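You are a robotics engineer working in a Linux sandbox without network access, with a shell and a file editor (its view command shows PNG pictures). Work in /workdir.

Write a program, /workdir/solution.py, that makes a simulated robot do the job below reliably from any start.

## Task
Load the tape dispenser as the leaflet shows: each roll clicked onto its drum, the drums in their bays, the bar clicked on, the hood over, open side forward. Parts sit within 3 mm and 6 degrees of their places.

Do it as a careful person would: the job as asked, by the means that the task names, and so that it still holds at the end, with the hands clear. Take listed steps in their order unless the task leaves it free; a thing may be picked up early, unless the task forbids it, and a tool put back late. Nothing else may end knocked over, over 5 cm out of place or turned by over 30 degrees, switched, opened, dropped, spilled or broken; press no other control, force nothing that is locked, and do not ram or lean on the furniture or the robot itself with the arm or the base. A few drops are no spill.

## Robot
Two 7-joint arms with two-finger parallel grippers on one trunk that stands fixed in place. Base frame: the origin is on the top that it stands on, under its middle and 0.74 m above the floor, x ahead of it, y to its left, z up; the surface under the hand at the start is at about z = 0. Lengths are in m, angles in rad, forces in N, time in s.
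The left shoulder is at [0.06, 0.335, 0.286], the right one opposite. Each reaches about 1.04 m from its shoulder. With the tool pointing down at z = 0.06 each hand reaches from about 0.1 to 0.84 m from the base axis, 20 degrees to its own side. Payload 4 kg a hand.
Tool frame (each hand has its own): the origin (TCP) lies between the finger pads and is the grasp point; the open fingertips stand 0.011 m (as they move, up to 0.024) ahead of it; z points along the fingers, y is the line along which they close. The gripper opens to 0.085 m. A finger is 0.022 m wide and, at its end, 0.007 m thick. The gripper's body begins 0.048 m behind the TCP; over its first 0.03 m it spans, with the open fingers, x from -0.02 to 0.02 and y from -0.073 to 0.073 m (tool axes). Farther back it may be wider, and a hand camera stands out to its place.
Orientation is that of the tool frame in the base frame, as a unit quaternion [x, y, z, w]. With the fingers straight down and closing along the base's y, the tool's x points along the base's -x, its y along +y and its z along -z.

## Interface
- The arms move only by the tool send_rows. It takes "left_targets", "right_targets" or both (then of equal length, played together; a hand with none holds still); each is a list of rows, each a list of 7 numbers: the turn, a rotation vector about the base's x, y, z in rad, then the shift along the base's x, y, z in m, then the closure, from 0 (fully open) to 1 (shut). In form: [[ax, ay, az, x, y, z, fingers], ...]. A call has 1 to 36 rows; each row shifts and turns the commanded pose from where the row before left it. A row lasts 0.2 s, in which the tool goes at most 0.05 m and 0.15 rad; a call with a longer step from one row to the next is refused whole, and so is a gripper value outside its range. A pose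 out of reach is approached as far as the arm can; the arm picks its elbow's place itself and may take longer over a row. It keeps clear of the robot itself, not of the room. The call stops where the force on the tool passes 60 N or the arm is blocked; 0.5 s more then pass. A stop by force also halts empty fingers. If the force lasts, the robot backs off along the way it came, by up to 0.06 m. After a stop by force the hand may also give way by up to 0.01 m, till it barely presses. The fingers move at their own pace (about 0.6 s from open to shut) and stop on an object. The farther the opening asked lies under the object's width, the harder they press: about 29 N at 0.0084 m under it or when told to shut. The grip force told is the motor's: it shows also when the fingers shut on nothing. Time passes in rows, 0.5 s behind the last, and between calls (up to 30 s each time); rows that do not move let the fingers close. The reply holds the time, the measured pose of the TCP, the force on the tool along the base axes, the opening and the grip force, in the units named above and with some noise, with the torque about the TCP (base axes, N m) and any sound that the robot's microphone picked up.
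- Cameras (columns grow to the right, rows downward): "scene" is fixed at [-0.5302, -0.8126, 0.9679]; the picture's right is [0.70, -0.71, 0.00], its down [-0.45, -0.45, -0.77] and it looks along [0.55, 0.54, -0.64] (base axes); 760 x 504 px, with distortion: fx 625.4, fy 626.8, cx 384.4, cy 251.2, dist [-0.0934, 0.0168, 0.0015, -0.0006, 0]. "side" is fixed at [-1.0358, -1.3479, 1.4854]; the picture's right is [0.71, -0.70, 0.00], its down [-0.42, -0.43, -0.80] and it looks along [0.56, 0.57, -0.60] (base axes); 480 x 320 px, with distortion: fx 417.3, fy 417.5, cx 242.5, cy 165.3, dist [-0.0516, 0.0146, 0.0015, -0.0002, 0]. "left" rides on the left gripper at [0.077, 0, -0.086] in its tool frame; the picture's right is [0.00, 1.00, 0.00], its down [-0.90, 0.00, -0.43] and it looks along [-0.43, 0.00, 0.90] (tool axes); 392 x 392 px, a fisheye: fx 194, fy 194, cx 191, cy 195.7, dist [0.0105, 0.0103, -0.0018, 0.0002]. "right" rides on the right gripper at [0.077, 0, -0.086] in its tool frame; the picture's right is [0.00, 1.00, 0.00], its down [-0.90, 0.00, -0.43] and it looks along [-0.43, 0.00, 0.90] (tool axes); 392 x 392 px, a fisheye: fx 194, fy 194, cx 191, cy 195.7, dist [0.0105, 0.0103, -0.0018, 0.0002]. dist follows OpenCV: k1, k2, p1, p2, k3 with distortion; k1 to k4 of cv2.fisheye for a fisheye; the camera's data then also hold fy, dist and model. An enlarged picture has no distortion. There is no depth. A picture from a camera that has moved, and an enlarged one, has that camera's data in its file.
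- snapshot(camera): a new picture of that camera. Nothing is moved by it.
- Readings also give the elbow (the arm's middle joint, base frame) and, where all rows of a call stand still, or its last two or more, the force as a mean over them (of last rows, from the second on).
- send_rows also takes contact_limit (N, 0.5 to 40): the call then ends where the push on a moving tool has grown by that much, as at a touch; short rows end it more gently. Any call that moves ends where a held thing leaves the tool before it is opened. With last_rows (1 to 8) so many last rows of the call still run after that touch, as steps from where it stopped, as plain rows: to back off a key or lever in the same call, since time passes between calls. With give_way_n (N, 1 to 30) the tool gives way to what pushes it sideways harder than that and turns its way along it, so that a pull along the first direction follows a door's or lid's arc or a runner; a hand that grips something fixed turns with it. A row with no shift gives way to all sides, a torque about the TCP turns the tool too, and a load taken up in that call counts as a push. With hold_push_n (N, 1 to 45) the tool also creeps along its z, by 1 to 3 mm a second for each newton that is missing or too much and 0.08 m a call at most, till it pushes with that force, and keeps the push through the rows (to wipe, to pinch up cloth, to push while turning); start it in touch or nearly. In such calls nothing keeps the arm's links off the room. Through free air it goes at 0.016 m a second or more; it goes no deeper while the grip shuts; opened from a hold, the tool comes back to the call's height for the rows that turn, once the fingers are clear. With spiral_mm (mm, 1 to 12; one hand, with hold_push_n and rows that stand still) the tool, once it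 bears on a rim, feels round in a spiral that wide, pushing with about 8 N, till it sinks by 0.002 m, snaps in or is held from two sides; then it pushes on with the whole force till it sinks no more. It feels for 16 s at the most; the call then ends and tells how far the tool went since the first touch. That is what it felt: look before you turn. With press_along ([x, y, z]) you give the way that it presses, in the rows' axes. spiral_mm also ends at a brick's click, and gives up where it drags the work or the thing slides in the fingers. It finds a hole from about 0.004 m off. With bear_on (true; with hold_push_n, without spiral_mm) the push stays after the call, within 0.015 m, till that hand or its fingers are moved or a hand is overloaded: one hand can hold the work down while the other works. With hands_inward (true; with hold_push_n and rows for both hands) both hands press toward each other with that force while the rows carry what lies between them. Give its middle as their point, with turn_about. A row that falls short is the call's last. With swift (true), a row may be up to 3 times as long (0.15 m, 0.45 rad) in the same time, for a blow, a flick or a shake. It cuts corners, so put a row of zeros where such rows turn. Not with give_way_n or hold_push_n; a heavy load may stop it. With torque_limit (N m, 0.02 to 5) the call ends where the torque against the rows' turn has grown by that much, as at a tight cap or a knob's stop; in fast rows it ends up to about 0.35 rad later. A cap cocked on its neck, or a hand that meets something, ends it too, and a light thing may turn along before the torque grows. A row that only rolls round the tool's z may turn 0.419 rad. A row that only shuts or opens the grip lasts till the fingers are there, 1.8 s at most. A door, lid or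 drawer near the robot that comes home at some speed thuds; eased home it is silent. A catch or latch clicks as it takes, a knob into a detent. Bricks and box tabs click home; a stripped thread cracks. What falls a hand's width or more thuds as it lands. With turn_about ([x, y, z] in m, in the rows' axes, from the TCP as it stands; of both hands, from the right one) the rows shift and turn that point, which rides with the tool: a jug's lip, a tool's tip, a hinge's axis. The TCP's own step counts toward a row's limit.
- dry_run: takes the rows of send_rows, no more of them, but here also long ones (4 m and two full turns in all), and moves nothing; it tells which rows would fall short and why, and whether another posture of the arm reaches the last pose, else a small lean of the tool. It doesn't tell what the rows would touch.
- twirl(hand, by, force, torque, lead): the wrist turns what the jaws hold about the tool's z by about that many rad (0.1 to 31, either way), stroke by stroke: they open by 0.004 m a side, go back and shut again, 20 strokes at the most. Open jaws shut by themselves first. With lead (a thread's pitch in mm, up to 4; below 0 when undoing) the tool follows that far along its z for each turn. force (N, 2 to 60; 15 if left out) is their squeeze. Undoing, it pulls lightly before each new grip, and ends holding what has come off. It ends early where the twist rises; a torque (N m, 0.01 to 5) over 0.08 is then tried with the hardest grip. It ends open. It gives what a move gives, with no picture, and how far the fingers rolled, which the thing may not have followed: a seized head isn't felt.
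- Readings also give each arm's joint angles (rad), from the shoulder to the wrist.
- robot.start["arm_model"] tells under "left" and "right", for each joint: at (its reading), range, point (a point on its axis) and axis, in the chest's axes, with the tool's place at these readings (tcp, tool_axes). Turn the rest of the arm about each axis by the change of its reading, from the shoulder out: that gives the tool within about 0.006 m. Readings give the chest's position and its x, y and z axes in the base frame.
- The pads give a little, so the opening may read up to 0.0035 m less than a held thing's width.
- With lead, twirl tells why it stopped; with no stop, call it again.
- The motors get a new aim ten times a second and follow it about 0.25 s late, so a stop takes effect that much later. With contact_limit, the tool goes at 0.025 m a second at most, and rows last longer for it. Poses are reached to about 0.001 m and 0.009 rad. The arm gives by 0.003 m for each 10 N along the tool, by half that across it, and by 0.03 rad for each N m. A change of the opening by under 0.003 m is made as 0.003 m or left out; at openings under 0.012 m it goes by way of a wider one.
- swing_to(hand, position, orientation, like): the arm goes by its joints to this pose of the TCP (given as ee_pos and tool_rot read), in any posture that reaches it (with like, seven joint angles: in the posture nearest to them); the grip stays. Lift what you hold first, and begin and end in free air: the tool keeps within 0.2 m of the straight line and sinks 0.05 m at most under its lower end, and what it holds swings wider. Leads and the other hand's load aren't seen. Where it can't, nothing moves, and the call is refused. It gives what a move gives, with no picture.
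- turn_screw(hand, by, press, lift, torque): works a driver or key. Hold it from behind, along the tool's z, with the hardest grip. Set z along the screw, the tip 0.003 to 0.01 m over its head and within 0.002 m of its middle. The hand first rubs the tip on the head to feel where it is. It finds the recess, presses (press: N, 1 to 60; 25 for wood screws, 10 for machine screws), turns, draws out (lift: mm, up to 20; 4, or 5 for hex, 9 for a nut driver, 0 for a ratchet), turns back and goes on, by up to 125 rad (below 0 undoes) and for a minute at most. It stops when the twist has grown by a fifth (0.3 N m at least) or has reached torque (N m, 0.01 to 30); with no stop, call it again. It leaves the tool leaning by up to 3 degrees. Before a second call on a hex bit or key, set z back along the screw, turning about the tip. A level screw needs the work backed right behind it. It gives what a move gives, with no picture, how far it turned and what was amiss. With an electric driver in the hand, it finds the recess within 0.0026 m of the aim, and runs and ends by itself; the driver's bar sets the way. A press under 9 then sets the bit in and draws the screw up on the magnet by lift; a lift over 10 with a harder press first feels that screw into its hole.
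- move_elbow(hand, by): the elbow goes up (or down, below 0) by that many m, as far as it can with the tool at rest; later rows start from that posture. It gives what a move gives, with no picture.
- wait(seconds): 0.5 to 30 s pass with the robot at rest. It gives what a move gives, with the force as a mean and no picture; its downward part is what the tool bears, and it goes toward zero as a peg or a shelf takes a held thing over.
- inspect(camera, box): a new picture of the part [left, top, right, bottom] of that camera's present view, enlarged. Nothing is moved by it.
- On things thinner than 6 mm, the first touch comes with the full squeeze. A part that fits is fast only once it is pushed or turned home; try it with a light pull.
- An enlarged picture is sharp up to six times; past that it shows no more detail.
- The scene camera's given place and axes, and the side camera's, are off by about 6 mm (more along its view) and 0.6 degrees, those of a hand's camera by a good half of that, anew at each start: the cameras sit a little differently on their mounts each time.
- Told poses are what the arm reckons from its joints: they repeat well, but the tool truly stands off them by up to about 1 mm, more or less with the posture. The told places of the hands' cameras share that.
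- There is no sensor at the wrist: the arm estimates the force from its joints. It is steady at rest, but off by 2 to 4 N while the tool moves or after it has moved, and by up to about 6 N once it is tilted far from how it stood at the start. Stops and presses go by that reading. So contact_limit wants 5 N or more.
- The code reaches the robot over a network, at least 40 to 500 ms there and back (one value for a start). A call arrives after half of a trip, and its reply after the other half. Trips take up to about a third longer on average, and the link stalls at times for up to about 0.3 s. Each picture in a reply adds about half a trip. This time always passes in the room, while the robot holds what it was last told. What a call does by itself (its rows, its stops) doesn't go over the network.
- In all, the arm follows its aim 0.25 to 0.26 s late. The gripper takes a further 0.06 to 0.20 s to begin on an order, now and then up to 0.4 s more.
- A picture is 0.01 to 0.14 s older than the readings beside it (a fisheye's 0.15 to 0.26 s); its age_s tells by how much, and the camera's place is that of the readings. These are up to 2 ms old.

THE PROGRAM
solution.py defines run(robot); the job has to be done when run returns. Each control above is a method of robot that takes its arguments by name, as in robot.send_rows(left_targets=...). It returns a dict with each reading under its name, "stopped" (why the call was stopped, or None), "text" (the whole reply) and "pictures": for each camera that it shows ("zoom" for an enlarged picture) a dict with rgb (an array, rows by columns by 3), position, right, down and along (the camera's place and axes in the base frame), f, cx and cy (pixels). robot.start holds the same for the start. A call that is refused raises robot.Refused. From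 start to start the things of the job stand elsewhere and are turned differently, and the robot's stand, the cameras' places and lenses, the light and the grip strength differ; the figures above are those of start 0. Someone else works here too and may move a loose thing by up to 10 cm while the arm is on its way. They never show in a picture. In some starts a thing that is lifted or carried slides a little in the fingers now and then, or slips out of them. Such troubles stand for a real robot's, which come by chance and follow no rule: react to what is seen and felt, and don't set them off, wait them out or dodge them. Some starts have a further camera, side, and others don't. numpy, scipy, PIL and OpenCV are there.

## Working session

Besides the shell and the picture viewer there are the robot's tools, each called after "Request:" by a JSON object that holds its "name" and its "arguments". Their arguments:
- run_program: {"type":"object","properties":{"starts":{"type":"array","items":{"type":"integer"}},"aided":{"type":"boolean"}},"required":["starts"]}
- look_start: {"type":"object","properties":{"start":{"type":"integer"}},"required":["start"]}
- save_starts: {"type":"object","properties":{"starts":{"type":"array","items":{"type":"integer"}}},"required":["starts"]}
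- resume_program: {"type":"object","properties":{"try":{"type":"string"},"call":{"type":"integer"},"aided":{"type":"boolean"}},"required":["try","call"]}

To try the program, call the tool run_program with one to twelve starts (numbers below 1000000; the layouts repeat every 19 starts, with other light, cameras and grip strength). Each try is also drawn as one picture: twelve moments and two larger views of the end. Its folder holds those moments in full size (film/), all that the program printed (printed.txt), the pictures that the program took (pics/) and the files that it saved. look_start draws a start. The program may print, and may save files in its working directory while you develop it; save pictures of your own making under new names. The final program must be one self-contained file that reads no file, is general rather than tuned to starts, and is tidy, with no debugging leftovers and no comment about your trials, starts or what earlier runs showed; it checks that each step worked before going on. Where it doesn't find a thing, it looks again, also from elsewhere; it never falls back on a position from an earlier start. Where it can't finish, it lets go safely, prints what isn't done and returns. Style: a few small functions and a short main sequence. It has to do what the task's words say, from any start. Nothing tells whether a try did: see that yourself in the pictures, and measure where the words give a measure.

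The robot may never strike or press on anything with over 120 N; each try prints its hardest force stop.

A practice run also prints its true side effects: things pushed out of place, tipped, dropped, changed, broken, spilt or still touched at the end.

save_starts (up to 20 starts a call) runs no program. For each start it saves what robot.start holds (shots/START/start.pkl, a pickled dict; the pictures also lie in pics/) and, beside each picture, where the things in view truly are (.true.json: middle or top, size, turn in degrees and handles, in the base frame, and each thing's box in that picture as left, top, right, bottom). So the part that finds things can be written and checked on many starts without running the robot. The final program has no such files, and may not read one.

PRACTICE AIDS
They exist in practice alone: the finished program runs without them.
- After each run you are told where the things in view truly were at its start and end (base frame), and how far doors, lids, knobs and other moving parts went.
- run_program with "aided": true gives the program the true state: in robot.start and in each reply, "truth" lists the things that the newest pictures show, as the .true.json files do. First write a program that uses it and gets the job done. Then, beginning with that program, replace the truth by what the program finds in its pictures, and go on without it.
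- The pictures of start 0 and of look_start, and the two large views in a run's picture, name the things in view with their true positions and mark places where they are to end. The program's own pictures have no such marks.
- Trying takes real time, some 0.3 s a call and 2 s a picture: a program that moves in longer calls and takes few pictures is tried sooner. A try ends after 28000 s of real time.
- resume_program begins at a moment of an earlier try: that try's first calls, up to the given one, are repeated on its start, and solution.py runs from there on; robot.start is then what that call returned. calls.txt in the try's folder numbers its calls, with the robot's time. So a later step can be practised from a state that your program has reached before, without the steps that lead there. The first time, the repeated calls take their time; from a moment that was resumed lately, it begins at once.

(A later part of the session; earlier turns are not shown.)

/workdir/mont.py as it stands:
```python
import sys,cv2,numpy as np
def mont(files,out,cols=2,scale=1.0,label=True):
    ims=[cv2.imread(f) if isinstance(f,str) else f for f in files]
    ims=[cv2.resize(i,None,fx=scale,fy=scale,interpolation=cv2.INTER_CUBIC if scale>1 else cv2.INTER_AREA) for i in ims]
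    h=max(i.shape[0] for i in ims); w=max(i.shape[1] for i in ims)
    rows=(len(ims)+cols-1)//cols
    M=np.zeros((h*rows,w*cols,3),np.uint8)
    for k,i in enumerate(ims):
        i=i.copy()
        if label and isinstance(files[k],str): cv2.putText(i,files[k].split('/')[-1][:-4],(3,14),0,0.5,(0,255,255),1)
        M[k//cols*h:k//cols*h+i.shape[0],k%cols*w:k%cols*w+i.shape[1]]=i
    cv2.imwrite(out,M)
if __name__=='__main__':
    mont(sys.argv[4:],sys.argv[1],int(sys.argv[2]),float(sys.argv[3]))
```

View /workdir/runs/069_start1014/film.png

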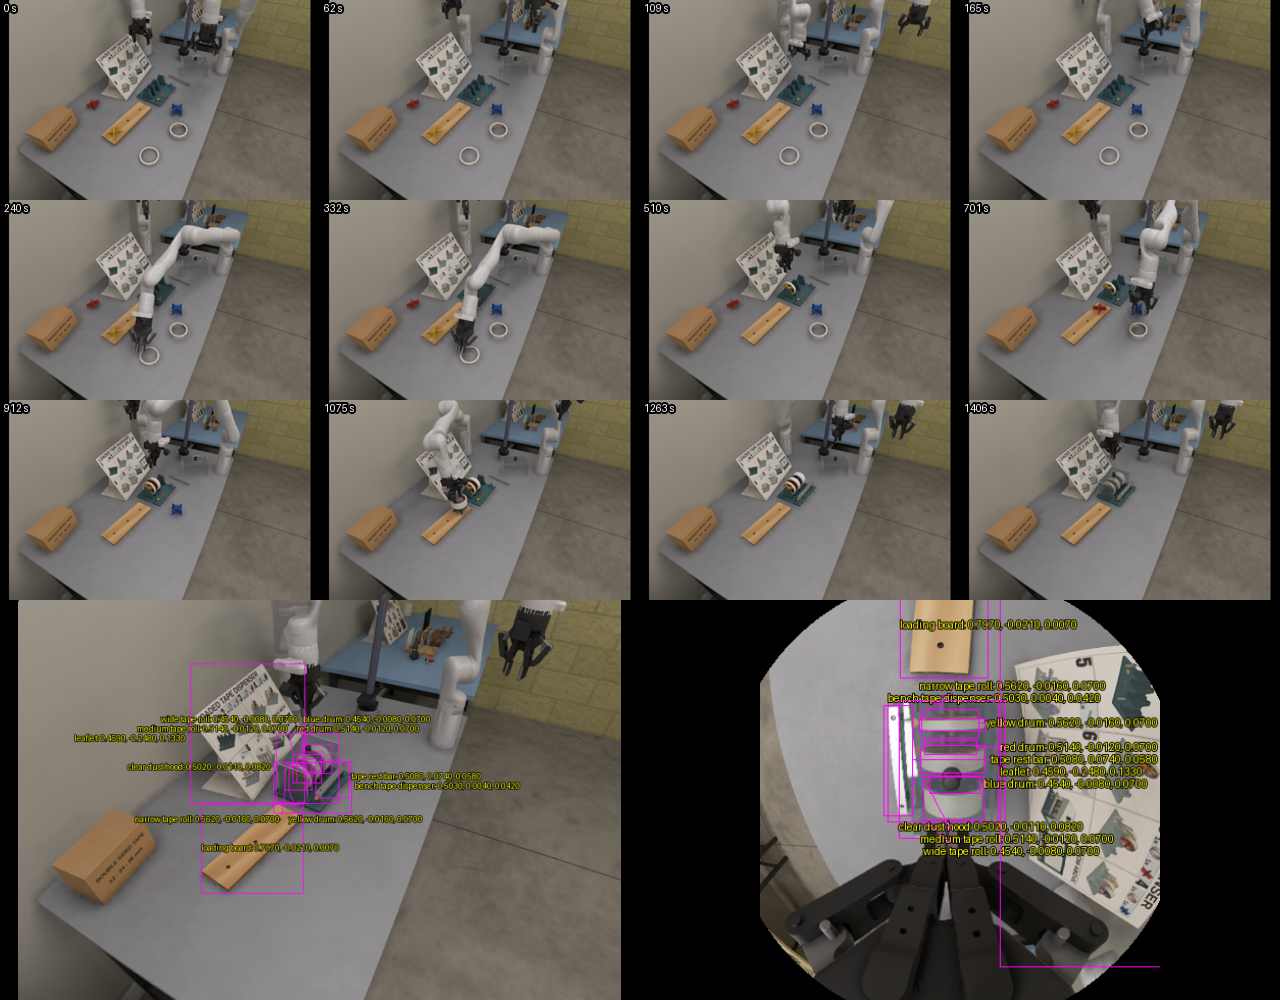

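View /workdir/runs/069_start1010/film.png

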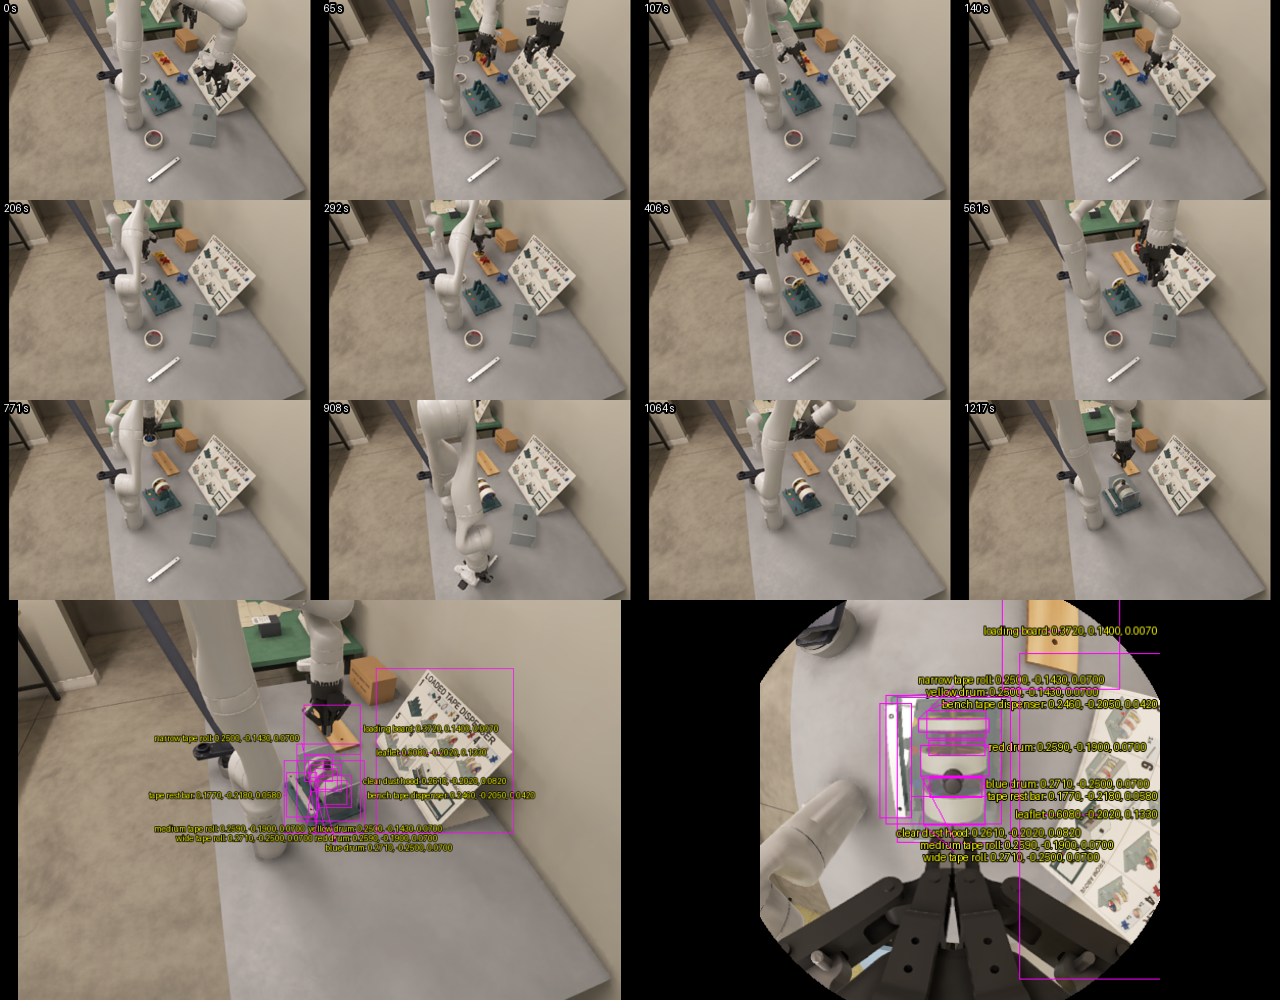

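Request:
{"name": "run_program", "arguments": {"starts": [1020,1021,1022,1023,1024,1025,1026,1027,1028,1033]}}

```text
start 1020: the program ran to its end; ended at 872 s after 449 calls; force stops 0; side effects: none; picture: runs/070_start1020/film.png
truly, at the start (base frame, m): bench tape dispenser middle [0.225, 0.008, 0.042], turned 8.0 degrees; yellow drum middle [0.37, 0.411, 0.023], turned -93.0 degrees; red drum middle [0.406, 0.057, 0.025], turned 16.0 degrees; blue drum middle [0.358, 0.207, 0.035], turned -93.0 degrees; clear dust hood middle [0.448, -0.298, 0.068], turned -86.0 degrees; narrow tape roll middle [0.199, 0.349, 0.006], turned 144.0 degrees; medium tape roll middle [0.12, 0.185, 0.012], turned -64.0 degrees; wide tape roll middle [0.321, -0.264, 0.018], turned -95.0 degrees; tape rest bar middle [0.211, -0.413, 0.006], turned 121.0 degrees; leaflet middle [0.603, 0.036, 0.133], turned -87.0 degrees; loading board middle [0.364, 0.309, 0.007], turned -93.0 degrees
truly, at the end (base frame, m): bench tape dispenser middle [0.225, 0.009, 0.042], turned 8.0 degrees; yellow drum middle [0.163, 0.016, 0.07], turned 98.0 degrees; red drum middle [0.211, 0.023, 0.07], turned -82.0 degrees; blue drum middle [0.27, 0.031, 0.07], turned -82.0 degrees; clear dust hood middle [0.222, 0.024, 0.082], turned 8.0 degrees; narrow tape roll middle [0.163, 0.016, 0.07], turned -82.0 degrees; medium tape roll middle [0.211, 0.023, 0.07], turned 98.0 degrees; wide tape roll middle [0.27, 0.031, 0.07], turned -82.0 degrees; tape rest bar middle [0.234, -0.061, 0.058], turned -173.0 degrees; loading board middle [0.365, 0.309, 0.007], turned -94.0 degrees; leaflet middle [0.603, 0.036, 0.133], turned -87.0 degrees
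the 12 mm roll slipped out; trying again

start 1021: the program ran to its end; ended at 856 s after 492 calls; force stops 0; side effects: none; picture: runs/070_start1021/film.png
truly, at the start (base frame, m): bench tape dispenser middle [0.37, -0.01, 0.042], turned -86.0 degrees; yellow drum middle [0.377, 0.415, 0.023], turned -82.0 degrees; red drum middle [0.391, 0.314, 0.029], turned -82.0 degrees; blue drum middle [0.214, 0.11, 0.031], turned -118.0 degrees; clear dust hood middle [0.419, -0.241, 0.068], turned 96.0 degrees; narrow tape roll middle [0.19, 0.393, 0.006], turned -79.0 degrees; medium tape roll middle [0.014, 0.199, 0.012], turned -1.0 degrees; wide tape roll middle [0.181, -0.051, 0.018], turned 49.0 degrees; tape rest bar middle [0.267, -0.501, 0.006], turned 93.0 degrees; leaflet middle [0.603, -0.012, 0.133], turned -88.0 degrees; loading board middle [0.391, 0.314, 0.007], turned -82.0 degrees
truly, at the end (base frame, m): bench tape dispenser middle [0.37, -0.01, 0.042], turned -86.0 degrees; yellow drum middle [0.382, 0.052, 0.07], turned 4.0 degrees; red drum middle [0.386, 0.003, 0.07], turned 4.0 degrees; blue drum middle [0.39, -0.056, 0.07], turned 4.0 degrees; clear dust hood middle [0.386, -0.008, 0.082], turned -86.0 degrees; narrow tape roll middle [0.382, 0.052, 0.07], turned 4.0 degrees; medium tape roll middle [0.386, 0.003, 0.07], turned 4.0 degrees; wide tape roll middle [0.39, -0.056, 0.07], turned -176.0 degrees; tape rest bar middle [0.3, -0.015, 0.058], turned 94.0 degrees; leaflet middle [0.603, -0.012, 0.133], turned -88.0 degrees; loading board middle [0.391, 0.314, 0.007], turned -82.0 degrees
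the 12 mm roll slipped out; trying again

start 1022: the program ran to its end; ended at 934 s after 478 calls; force stops 0; side effects: none; picture: runs/070_start1022/film.png
truly, at the start (base frame, m): bench tape dispenser middle [0.297, 0.162, 0.042], turned 130.0 degrees; yellow drum middle [0.445, 0.385, 0.019], turned -82.0 degrees; red drum middle [0.579, 0.287, 0.029], turned -138.0 degrees; blue drum middle [0.503, 0.219, 0.035], turned -138.0 degrees; clear dust hood middle [0.11, -0.069, 0.068], turned 49.0 degrees; narrow tape roll middle [0.468, 0.575, 0.006], turned -109.0 degrees; medium tape roll middle [0.291, 0.423, 0.012], turned 114.0 degrees; wide tape roll middle [0.039, 0.142, 0.018], turned 64.0 degrees; tape rest bar middle [0.023, -0.164, 0.006], turned 140.0 degrees; leaflet middle [0.4, -0.093, 0.133], turned -135.0 degrees; loading board middle [0.579, 0.287, 0.007], turned -138.0 degrees
truly, at the end (base frame, m): bench tape dispenser middle [0.297, 0.162, 0.042], turned 130.0 degrees; yellow drum middle [0.322, 0.106, 0.07], turned 39.0 degrees; red drum middle [0.292, 0.142, 0.07], turned 40.0 degrees; blue drum middle [0.254, 0.189, 0.07], turned 40.0 degrees; clear dust hood middle [0.284, 0.153, 0.082], turned 130.0 degrees; narrow tape roll middle [0.322, 0.106, 0.07], turned -141.0 degrees; medium tape roll middle [0.292, 0.142, 0.07], turned -140.0 degrees; wide tape roll middle [0.254, 0.189, 0.07], turned 40.0 degrees; tape rest bar middle [0.351, 0.207, 0.058], turned -50.0 degrees; leaflet middle [0.4, -0.093, 0.133], turned -135.0 degrees; loading board middle [0.58, 0.286, 0.007], turned -138.0 degrees

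start 1023: the program ran to its end; ended at 864 s after 519 calls; force stops 0; side effects: none; picture: runs/070_start1023/film.png
truly, at the start (base frame, m): bench tape dispenser middle [0.298, -0.282, 0.042], turned 28.0 degrees; yellow drum middle [0.35, 0.165, 0.023], turned -89.0 degrees; red drum middle [0.351, 0.063, 0.029], turned -89.0 degrees; blue drum middle [0.478, 0.052, 0.031], turned -55.0 degrees; clear dust hood middle [0.351, -0.492, 0.068], turned -8.0 degrees; narrow tape roll middle [0.187, 0.093, 0.006], turned -23.0 degrees; medium tape roll middle [0.181, -0.043, 0.012], turned -176.0 degrees; wide tape roll middle [0.155, -0.557, 0.018], turned 163.0 degrees; tape rest bar middle [0.32, -0.741, 0.006], turned -112.0 degrees; leaflet middle [0.594, -0.228, 0.133], turned -86.0 degrees; loading board middle [0.351, 0.063, 0.007], turned -89.0 degrees
truly, at the end (base frame, m): bench tape dispenser middle [0.298, -0.282, 0.042], turned 28.0 degrees; yellow drum middle [0.237, -0.295, 0.07], turned -62.0 degrees; red drum middle [0.279, -0.274, 0.07], turned 118.0 degrees; blue drum middle [0.333, -0.246, 0.07], turned -62.0 degrees; clear dust hood middle [0.351, -0.492, 0.068], turned -8.0 degrees; narrow tape roll middle [0.237, -0.295, 0.07], turned 118.0 degrees; medium tape roll middle [0.279, -0.274, 0.07], turned 118.0 degrees; wide tape roll middle [0.333, -0.246, 0.07], turned 118.0 degrees; tape rest bar middle [0.341, -0.376, 0.008], turned 23.0 degrees; leaflet middle [0.594, -0.228, 0.133], turned -86.0 degrees; loading board middle [0.351, 0.064, 0.007], turned -89.0 degrees
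no way to carry the bar to its place; trying again
no way to carry the bar to its place; trying again
no way to carry the bar to its place; trying again
no way to carry the bar to its place; trying again
no way to carry the bar to its place; trying again
no way to carry the bar to its place; trying again
no way to carry the bar to its place; trying again
no way to carry the bar to its place; trying again
the bar wouldn't go into its place; beginning the step anew
no way to carry the bar to its place; trying again
no way to carry the bar to its place; trying again
no way to carry the bar to its place; trying again
no way to carry the bar to its place; trying again
no way to carry the bar to its place; trying again
no way to carry the bar to its place; trying again
no way to carry the bar to its place; trying again
no way to carry the bar to its place; trying again
no way to carry the bar to its place; trying again
no way to carry the bar to its place; trying again
no way to carry the bar to its place; trying again
no way to carry the bar to its place; trying again
the bar wouldn't go into its place; beginning the step anew
no way to carry the bar to its place; trying again
no way to carry the bar to its place; trying again
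no way to carry the bar to its place; trying again
no way to carry the bar to its place; trying again
no way to carry the bar to its place; trying again
no way to carry the bar to its place; trying again
no way to carry the bar to its place; trying again
no way to carry the bar to its place; trying again
no way to carry the bar to its place; trying again
no way to carry the bar to its place; trying again
no way to carry the bar to its place; trying again
no way to carry the bar to its place; trying again
the bar wouldn't go into its place; beginning the step anew
no way to carry the bar to its place; trying again
no way to carry the bar to its place; trying again
no way to carry the bar to its place; trying again
no way to carry the bar to its place; trying again
no way to carry the bar to its place; trying again
no way to carry the bar to its place; trying again
no way to carry the bar to its place; trying again
no way to carry the bar to its place; trying again
no way to carry the bar to its place; trying again
no way to carry the bar to its place; trying again
no way to carry the bar to its place; trying again
no way to carry the bar to its place; trying again
Giving up: the bar wouldn't go into its place. Not done: the bar, the hood.

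start 1024: the program ran to its end; ended at 803 s after 458 calls; force stops 0; side effects: none; picture: runs/070_start1024/film.png
truly, at the start (base frame, m): bench tape dispenser middle [0.244, 0.115, 0.042], turned -93.0 degrees; yellow drum middle [0.544, 0.384, 0.019], turned 14.0 degrees; red drum middle [0.355, 0.39, 0.029], turned -90.0 degrees; blue drum middle [0.355, 0.288, 0.035], turned -90.0 degrees; clear dust hood middle [0.348, -0.125, 0.068], turned -93.0 degrees; narrow tape roll middle [0.076, 0.474, 0.006], turned 33.0 degrees; medium tape roll middle [0.207, 0.325, 0.012], turned 37.0 degrees; wide tape roll middle [0.359, -0.347, 0.018], turned -17.0 degrees; tape rest bar middle [0.16, -0.216, 0.006], turned 1.0 degrees; leaflet middle [0.548, 0.096, 0.133], turned -88.0 degrees; sealed tape carton middle [0.61, 0.63, 0.055], turned -84.0 degrees; loading board middle [0.355, 0.39, 0.007], turned -90.0 degrees
truly, at the end (base frame, m): bench tape dispenser middle [0.244, 0.115, 0.042], turned -93.0 degrees; yellow drum middle [0.262, 0.175, 0.07], turned -3.0 degrees; red drum middle [0.26, 0.126, 0.07], turned -2.0 degrees; blue drum middle [0.257, 0.067, 0.07], turned -2.0 degrees; clear dust hood middle [0.26, 0.116, 0.082], turned -93.0 degrees; narrow tape roll middle [0.262, 0.175, 0.07], turned -3.0 degrees; medium tape roll middle [0.26, 0.126, 0.07], turned 178.0 degrees; wide tape roll middle [0.257, 0.067, 0.07], turned 178.0 degrees; tape rest bar middle [0.174, 0.119, 0.058], turned -93.0 degrees; leaflet middle [0.548, 0.096, 0.133], turned -88.0 degrees; loading board middle [0.355, 0.39, 0.007], turned -90.0 degrees
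the 36 mm roll isn't where it was; trying again

start 1025: the program ran to its end; ended at 843 s after 457 calls; force stops 0; side effects: none; picture: runs/070_start1025/film.png
truly, at the start (base frame, m): bench tape dispenser middle [0.473, -0.058, 0.042], turned -11.0 degrees; yellow drum middle [0.986, -0.062, 0.019], turned 93.0 degrees; red drum middle [0.779, -0.053, 0.029], turned -176.0 degrees; blue drum middle [0.677, -0.06, 0.035], turned -176.0 degrees; clear dust hood middle [0.217, -0.078, 0.068], turned -101.0 degrees; narrow tape roll middle [0.458, 0.138, 0.006], turned 76.0 degrees; medium tape roll middle [0.734, 0.117, 0.012], turned 17.0 degrees; wide tape roll middle [0.387, 0.27, 0.018], turned -160.0 degrees; tape rest bar middle [0.214, 0.058, 0.006], turned 177.0 degrees; leaflet middle [0.534, -0.301, 0.133], turned -176.0 degrees
truly, at the end (base frame, m): bench tape dispenser middle [0.473, -0.058, 0.042], turned -11.0 degrees; yellow drum middle [0.417, -0.032, 0.07], turned 79.0 degrees; red drum middle [0.464, -0.04, 0.07], turned 80.0 degrees; blue drum middle [0.523, -0.052, 0.07], turned -101.0 degrees; clear dust hood middle [0.476, -0.042, 0.082], turned -10.0 degrees; narrow tape roll middle [0.417, -0.032, 0.07], turned 79.0 degrees; medium tape roll middle [0.464, -0.04, 0.07], turned -100.0 degrees; wide tape roll middle [0.523, -0.052, 0.07], turned -101.0 degrees; tape rest bar middle [0.46, -0.127, 0.058], turned 169.0 degrees; leaflet middle [0.534, -0.301, 0.133], turned -176.0 degrees; loading board middle [0.783, -0.053, 0.007], turned -177.0 degrees

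start 1026: the program ran to its end; ended at 763 s after 405 calls; force stops 0; side effects: none; picture: runs/070_start1026/film.png
truly, at the start (base frame, m): bench tape dispenser middle [0.244, -0.004, 0.042], turned 168.0 degrees; yellow drum middle [0.416, 0.412, 0.023], turned -105.0 degrees; red drum middle [0.389, 0.314, 0.029], turned -105.0 degrees; blue drum middle [0.362, 0.216, 0.035], turned -105.0 degrees; clear dust hood middle [0.394, -0.314, 0.068], turned -96.0 degrees; narrow tape roll middle [0.22, 0.457, 0.006], turned -78.0 degrees; medium tape roll middle [0.194, 0.219, 0.012], turned 33.0 degrees; wide tape roll middle [0.167, -0.235, 0.018], turned -107.0 degrees; tape rest bar middle [0.168, -0.464, 0.006], turned -44.0 degrees; leaflet middle [0.603, 0.048, 0.133], turned -93.0 degrees; loading board middle [0.389, 0.314, 0.007], turned -105.0 degrees
truly, at the end (base frame, m): bench tape dispenser middle [0.244, -0.004, 0.042], turned 168.0 degrees; yellow drum middle [0.299, -0.032, 0.07], turned -102.0 degrees; red drum middle [0.252, -0.022, 0.07], turned -102.0 degrees; blue drum middle [0.194, -0.01, 0.07], turned 78.0 degrees; clear dust hood middle [0.241, -0.02, 0.082], turned 167.0 degrees; narrow tape roll middle [0.299, -0.032, 0.07], turned -102.0 degrees; medium tape roll middle [0.252, -0.022, 0.07], turned 78.0 degrees; wide tape roll middle [0.194, -0.01, 0.07], turned 78.0 degrees; tape rest bar middle [0.259, 0.064, 0.058], turned 168.0 degrees; leaflet middle [0.603, 0.048, 0.133], turned -93.0 degrees; loading board middle [0.389, 0.314, 0.007], turned -106.0 degrees

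start 1027: the program ran to its end; ended at 815 s after 473 calls; force stops 0; side effects: none; picture: runs/070_start1027/film.png
truly, at the start (base frame, m): bench tape dispenser middle [0.3, -0.263, 0.042], turned 84.0 degrees; yellow drum middle [0.362, 0.307, 0.023], turned -91.0 degrees; red drum middle [0.43, -0.048, 0.025], turned 6.0 degrees; blue drum middle [0.326, -0.067, 0.031], turned -104.0 degrees; clear dust hood middle [0.294, -0.617, 0.068], turned 15.0 degrees; narrow tape roll middle [0.19, 0.234, 0.006], turned -79.0 degrees; medium tape roll middle [0.156, 0.079, 0.012], turned 23.0 degrees; wide tape roll middle [0.029, -0.207, 0.018], turned 100.0 degrees; tape rest bar middle [0.204, -0.45, 0.006], turned 36.0 degrees; leaflet middle [0.602, -0.129, 0.133], turned -93.0 degrees
truly, at the end (base frame, m): bench tape dispenser middle [0.3, -0.263, 0.042], turned 84.0 degrees; yellow drum middle [0.278, -0.321, 0.07], turned -6.0 degrees; red drum middle [0.283, -0.274, 0.07], turned -6.0 degrees; blue drum middle [0.289, -0.213, 0.07], turned -6.0 degrees; clear dust hood middle [0.285, -0.262, 0.082], turned 84.0 degrees; narrow tape roll middle [0.278, -0.321, 0.07], turned 174.0 degrees; medium tape roll middle [0.283, -0.274, 0.07], turned 174.0 degrees; wide tape roll middle [0.289, -0.213, 0.07], turned 174.0 degrees; tape rest bar middle [0.369, -0.271, 0.058], turned 84.0 degrees; leaflet middle [0.602, -0.129, 0.133], turned -93.0 degrees; loading board middle [0.362, 0.206, 0.007], turned -91.0 degrees
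the 36 mm roll slipped out; trying again

start 1028: the program ran to its end; ended at 835 s after 506 calls; force stops 0; side effects: none; picture: runs/070_start1028/film.png
truly, at the start (base frame, m): bench tape dispenser middle [0.219, 0.279, 0.042], turned 94.0 degrees; yellow drum middle [0.494, 0.554, 0.019], turned -147.0 degrees; red drum middle [0.252, 0.596, 0.025], turned 95.0 degrees; blue drum middle [0.355, 0.488, 0.035], turned -90.0 degrees; clear dust hood middle [0.378, 0.025, 0.068], turned -79.0 degrees; narrow tape roll middle [0.134, 0.745, 0.006], turned -12.0 degrees; medium tape roll middle [0.15, 0.551, 0.012], turned -4.0 degrees; wide tape roll middle [0.164, 0.054, 0.018], turned 166.0 degrees; tape rest bar middle [0.163, -0.072, 0.006], turned -161.0 degrees; loading board middle [0.355, 0.59, 0.007], turned -90.0 degrees; leaflet middle [0.562, 0.256, 0.133], turned -90.0 degrees
truly, at the end (base frame, m): bench tape dispenser middle [0.219, 0.279, 0.042], turned 94.0 degrees; yellow drum middle [0.207, 0.218, 0.07], turned -176.0 degrees; red drum middle [0.204, 0.266, 0.07], turned 4.0 degrees; blue drum middle [0.199, 0.325, 0.07], turned 4.0 degrees; clear dust hood middle [0.203, 0.278, 0.082], turned 94.0 degrees; narrow tape roll middle [0.207, 0.218, 0.07], turned -176.0 degrees; medium tape roll middle [0.204, 0.266, 0.07], turned -176.0 degrees; wide tape roll middle [0.199, 0.325, 0.07], turned -176.0 degrees; tape rest bar middle [0.288, 0.284, 0.058], turned 94.0 degrees; leaflet middle [0.562, 0.256, 0.133], turned -90.0 degrees; loading board middle [0.355, 0.59, 0.007], turned -90.0 degrees
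the yellow drum slipped out; trying again

start 1033: the program ran to its end; ended at 901 s after 527 calls; force stops 0; side effects: none; picture: runs/070_start1033/film.png
truly, at the start (base frame, m): bench tape dispenser middle [0.503, 0.004, 0.042], turned 176.0 degrees; yellow drum middle [0.895, -0.035, 0.023], turned 172.0 degrees; red drum middle [0.783, -0.283, 0.025], turned -163.0 degrees; blue drum middle [0.612, 0.19, 0.031], turned -158.0 degrees; clear dust hood middle [0.181, 0.148, 0.068], turned 117.0 degrees; narrow tape roll middle [0.924, 0.185, 0.006], turned 50.0 degrees; medium tape roll middle [0.736, 0.251, 0.012], turned 100.0 degrees; wide tape roll middle [0.011, 0.123, 0.018], turned -154.0 degrees; tape rest bar middle [0.319, 0.084, 0.006], turned -104.0 degrees; leaflet middle [0.459, -0.248, 0.133], turned -173.0 degrees
truly, at the end (base frame, m): bench tape dispenser middle [0.503, 0.004, 0.042], turned 176.0 degrees; yellow drum middle [0.562, -0.016, 0.07], turned 86.0 degrees; red drum middle [0.514, -0.012, 0.07], turned 85.0 degrees; blue drum middle [0.454, -0.008, 0.07], turned 86.0 degrees; clear dust hood middle [0.502, -0.011, 0.082], turned 176.0 degrees; narrow tape roll middle [0.562, -0.016, 0.07], turned 86.0 degrees; medium tape roll middle [0.514, -0.012, 0.07], turned -95.0 degrees; wide tape roll middle [0.454, -0.008, 0.07], turned -94.0 degrees; tape rest bar middle [0.508, 0.074, 0.058], turned 176.0 degrees; leaflet middle [0.459, -0.248, 0.133], turned -173.0 degrees; loading board middle [0.8, -0.021, 0.007], turned 171.0 degrees
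the 24 mm roll slipped out; trying again
the 36 mm roll slipped out; trying again
```

```bash
cd /workdir; d=runs/070_start1023; ls $d/pics | grep png | tail -75 | tr '\n' ' '; tail -110 $d/calls.txt | awk '{printf "%s %s %s; ",$1,$2,$4}'
```

```text
492_zoom.png 493_zoom.png 494_zoom.png 495_zoom.png 496_zoom.png 497_zoom.png 498_zoom.png 499_zoom.png 500_zoom.png 501_zoom.png 502_zoom.png 503_zoom.png 504_zoom.png 505_zoom.png 506_zoom.png 507_zoom.png 508_zoom.png 509_zoom.png 510_zoom.png 511_zoom.png 512_zoom.png 513_zoom.png 514_zoom.png 515_zoom.png 516_zoom.png 517_zoom.png 518_zoom.png 519_zoom.png 520_zoom.png 521_zoom.png 522_zoom.png 523_zoom.png 524_zoom.png 525_zoom.png 526_zoom.png 527_zoom.png 528_zoom.png 529_zoom.png 530_zoom.png 531_zoom.png 532_zoom.png 533_zoom.png 535_zoom.png 536_zoom.png 537_zoom.png 538_zoom.png 539_zoom.png 540_zoom.png 541_zoom.png 542_zoom.png 543_zoom.png 544_zoom.png 545_zoom.png 546_zoom.png 547_zoom.png 548_zoom.png 549_zoom.png 550_zoom.png 551_zoom.png 552_zoom.png 553_zoom.png 554_zoom.png 555_zoom.png 556_zoom.png 557_zoom.png 558_zoom.png 559_zoom.png 560_zoom.png 561_zoom.png 562_zoom.png 563_zoom.png 564_zoom.png 565_zoom.png 566_zoom.png 567_zoom.png 410 733.2 swing_to; 411 733.2 snapshot; 412 738.4 swing_to; 413 738.5 snapshot; 414 742.4 swing_to; 415 745.5 swing_to; 416 745.5 snapshot; 417 749.2 swing_to; 418 749.2 snapshot; 419 753.3 swing_to; 420 753.4 inspect; 421 756.3 swing_to; 422 759.5 swing_to; 423 759.5 inspect; 424 763.0 swing_to; 425 766.5 swing_to; 426 769.8 swing_to; 427 769.8 inspect; 428 774.3 inspect; 429 774.4 inspect; 430 776.2 inspect; 431 776.4 inspect; 432 778.2 inspect; 433 778.3 inspect; 434 780.1 inspect; 435 780.2 inspect; 436 782.0 inspect; 437 782.1 inspect; 438 783.9 inspect; 439 784.0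 inspect; 440 785.9 inspect; 441 786.0 inspect; 442 787.9 inspect; 443 788.1 inspect; 444 790.1 inspect; 445 790.2 inspect; 446 792.0 inspect; 447 792.1 inspect; 448 794.1 inspect; 449 794.2 inspect; 450 796.1 inspect; 451 796.2 inspect; 452 798.1 inspect; 453 798.2 inspect; 454 800.1 inspect; 455 800.2 inspect; 456 802.1 inspect; 457 802.2 inspect; 458 804.1 inspect; 459 804.2 inspect; 460 806.1 inspect; 461 806.2 inspect; 462 808.1 inspect; 463 808.2 inspect; 464 810.2 inspect; 465 810.3 inspect; 466 812.2 inspect; 467 812.3 inspect; 468 814.2 inspect; 469 814.3 inspect; 470 816.2 inspect; 471 816.3 inspect; 472 818.2 inspect; 473 818.3 inspect; 474 820.2 inspect; 475 820.3 inspect; 476 822.2 inspect; 477 822.3 inspect; 478 824.2 inspect; 479 824.3 inspect; 480 826.2 inspect; 481 826.3 inspect; 482 828.3 inspect; 483 828.4 inspect; 484 830.3 inspect; 485 830.4 inspect; 486 832.3 inspect; 487 832.4 inspect; 488 834.3 inspect; 489 834.4 inspect; 490 836.3 inspect; 491 836.4 inspect; 492 838.3 inspect; 493 838.4 inspect; 494 840.3 inspect; 495 840.4 inspect; 496 842.3 inspect; 497 842.4 inspect; 498 844.3 inspect; 499 844.4 inspect; 500 846.3 inspect; 501 846.4 inspect; 502 848.3 inspect; 503 848.4 inspect; 504 850.3 inspect; 505 850.4 inspect; 506 852.2 inspect; 507 852.3 inspect; 508 854.3 inspect; 509 854.4 inspect; 510 856.3 inspect; 511 856.4 inspect; 512 858.3 inspect; 513 858.4 inspect; 514 860.3 inspect; 515 860.4 inspect; 516 862.3 inspect; 517 862.4 inspect; 518 864.3 inspect; 519 864.4 inspect; 
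```

View /workdir/runs/070_start1023/film.png

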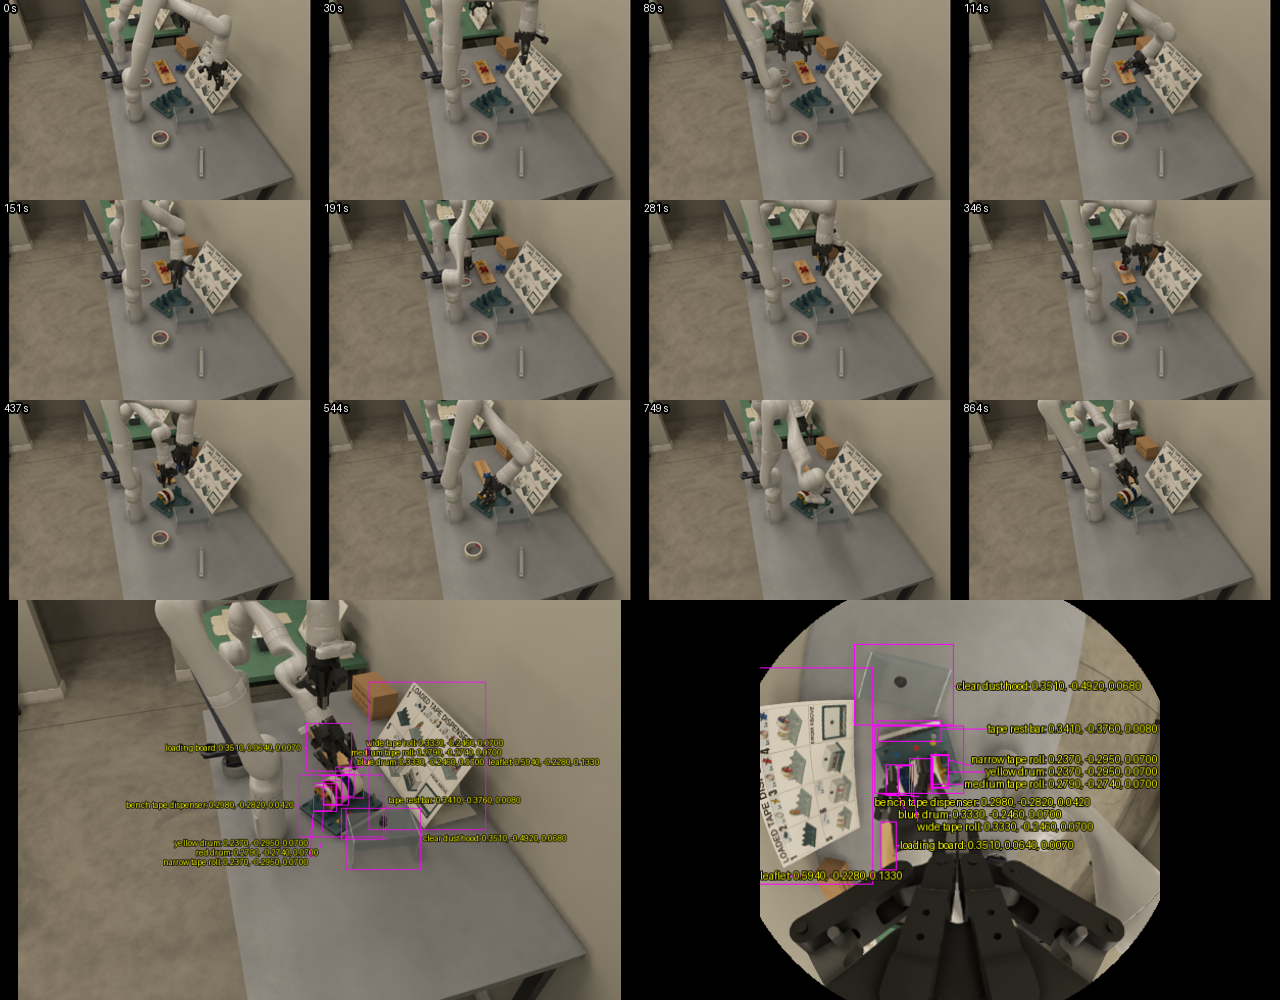

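```bash
cd /workdir; d=runs/070_start1023; sed -n 372,412p $d/calls.txt | awk '{printf "%s %s %s; ",$1,$2,$4}'; echo; ls $d/pics | grep png | sort -n | sed -n '118,150p' | tr '\n' ' '; F=$(ls $d/pics/*.png | sort -V | awk -F/ '{n=$NF+0} n>=425 && n<=472' | tail -16); echo $F; python3 mont.py /tmp/m.png 4 0.8 $F
```

```text
372 665.2 send_rows; 373 667.0 send_rows; 374 668.0 send_rows; 375 669.7 send_rows; 376 673.4 swing_to; 377 676.5 swing_to; 378 681.0 swing_to; 379 685.1 swing_to; 380 685.9 send_rows; 381 686.0 inspect; 382 686.2 inspect; 383 687.4 send_rows; 384 694.7 send_rows; 385 694.8 inspect; 386 695.0 inspect; 387 695.9 send_rows; 388 696.7 send_rows; 389 697.5 send_rows; 390 700.0 send_rows; 391 701.0 send_rows; 392 702.7 send_rows; 393 703.9 send_rows; 394 704.0 inspect; 395 705.3 send_rows; 396 708.2 swing_to; 397 711.2 swing_to; 398 711.9 send_rows; 399 712.0 inspect; 400 714.0 send_rows; 401 714.1 inspect; 402 714.9 send_rows; 403 716.5 send_rows; 404 717.6 send_rows; 405 719.2 send_rows; 406 721.4 send_rows; 407 724.9 swing_to; 408 728.5 swing_to; 409 730.4 swing_to; 410 733.2 swing_to; 411 733.2 snapshot; 412 738.4 swing_to; 
469_zoom.png 473_zoom.png 474_zoom.png 475_zoom.png 476_zoom.png 477_zoom.png 478_zoom.png 479_zoom.png 480_zoom.png 481_zoom.png 482_zoom.png 483_zoom.png 484_zoom.png 485_zoom.png 486_zoom.png 487_zoom.png 488_zoom.png 489_zoom.png 490_zoom.png 492_zoom.png 493_zoom.png 494_zoom.png 495_zoom.png 496_zoom.png 497_zoom.png 498_zoom.png 499_zoom.png 500_zoom.png 501_zoom.png 502_zoom.png 503_zoom.png 504_zoom.png 505_zoom.png runs/070_start1023/pics/425_zoom.png runs/070_start1023/pics/426_zoom.png runs/070_start1023/pics/429_zoom.png runs/070_start1023/pics/430_zoom.png runs/070_start1023/pics/438_zoom.png runs/070_start1023/pics/444_zoom.png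 runs/070_start1023/pics/446_zoom.png runs/070_start1023/pics/456_right.png runs/070_start1023/pics/458_right.png runs/070_start1023/pics/461_right.png runs/070_start1023/pics/464_left.png runs/070_start1023/pics/466_zoom.png runs/070_start1023/pics/469_zoom.png
```

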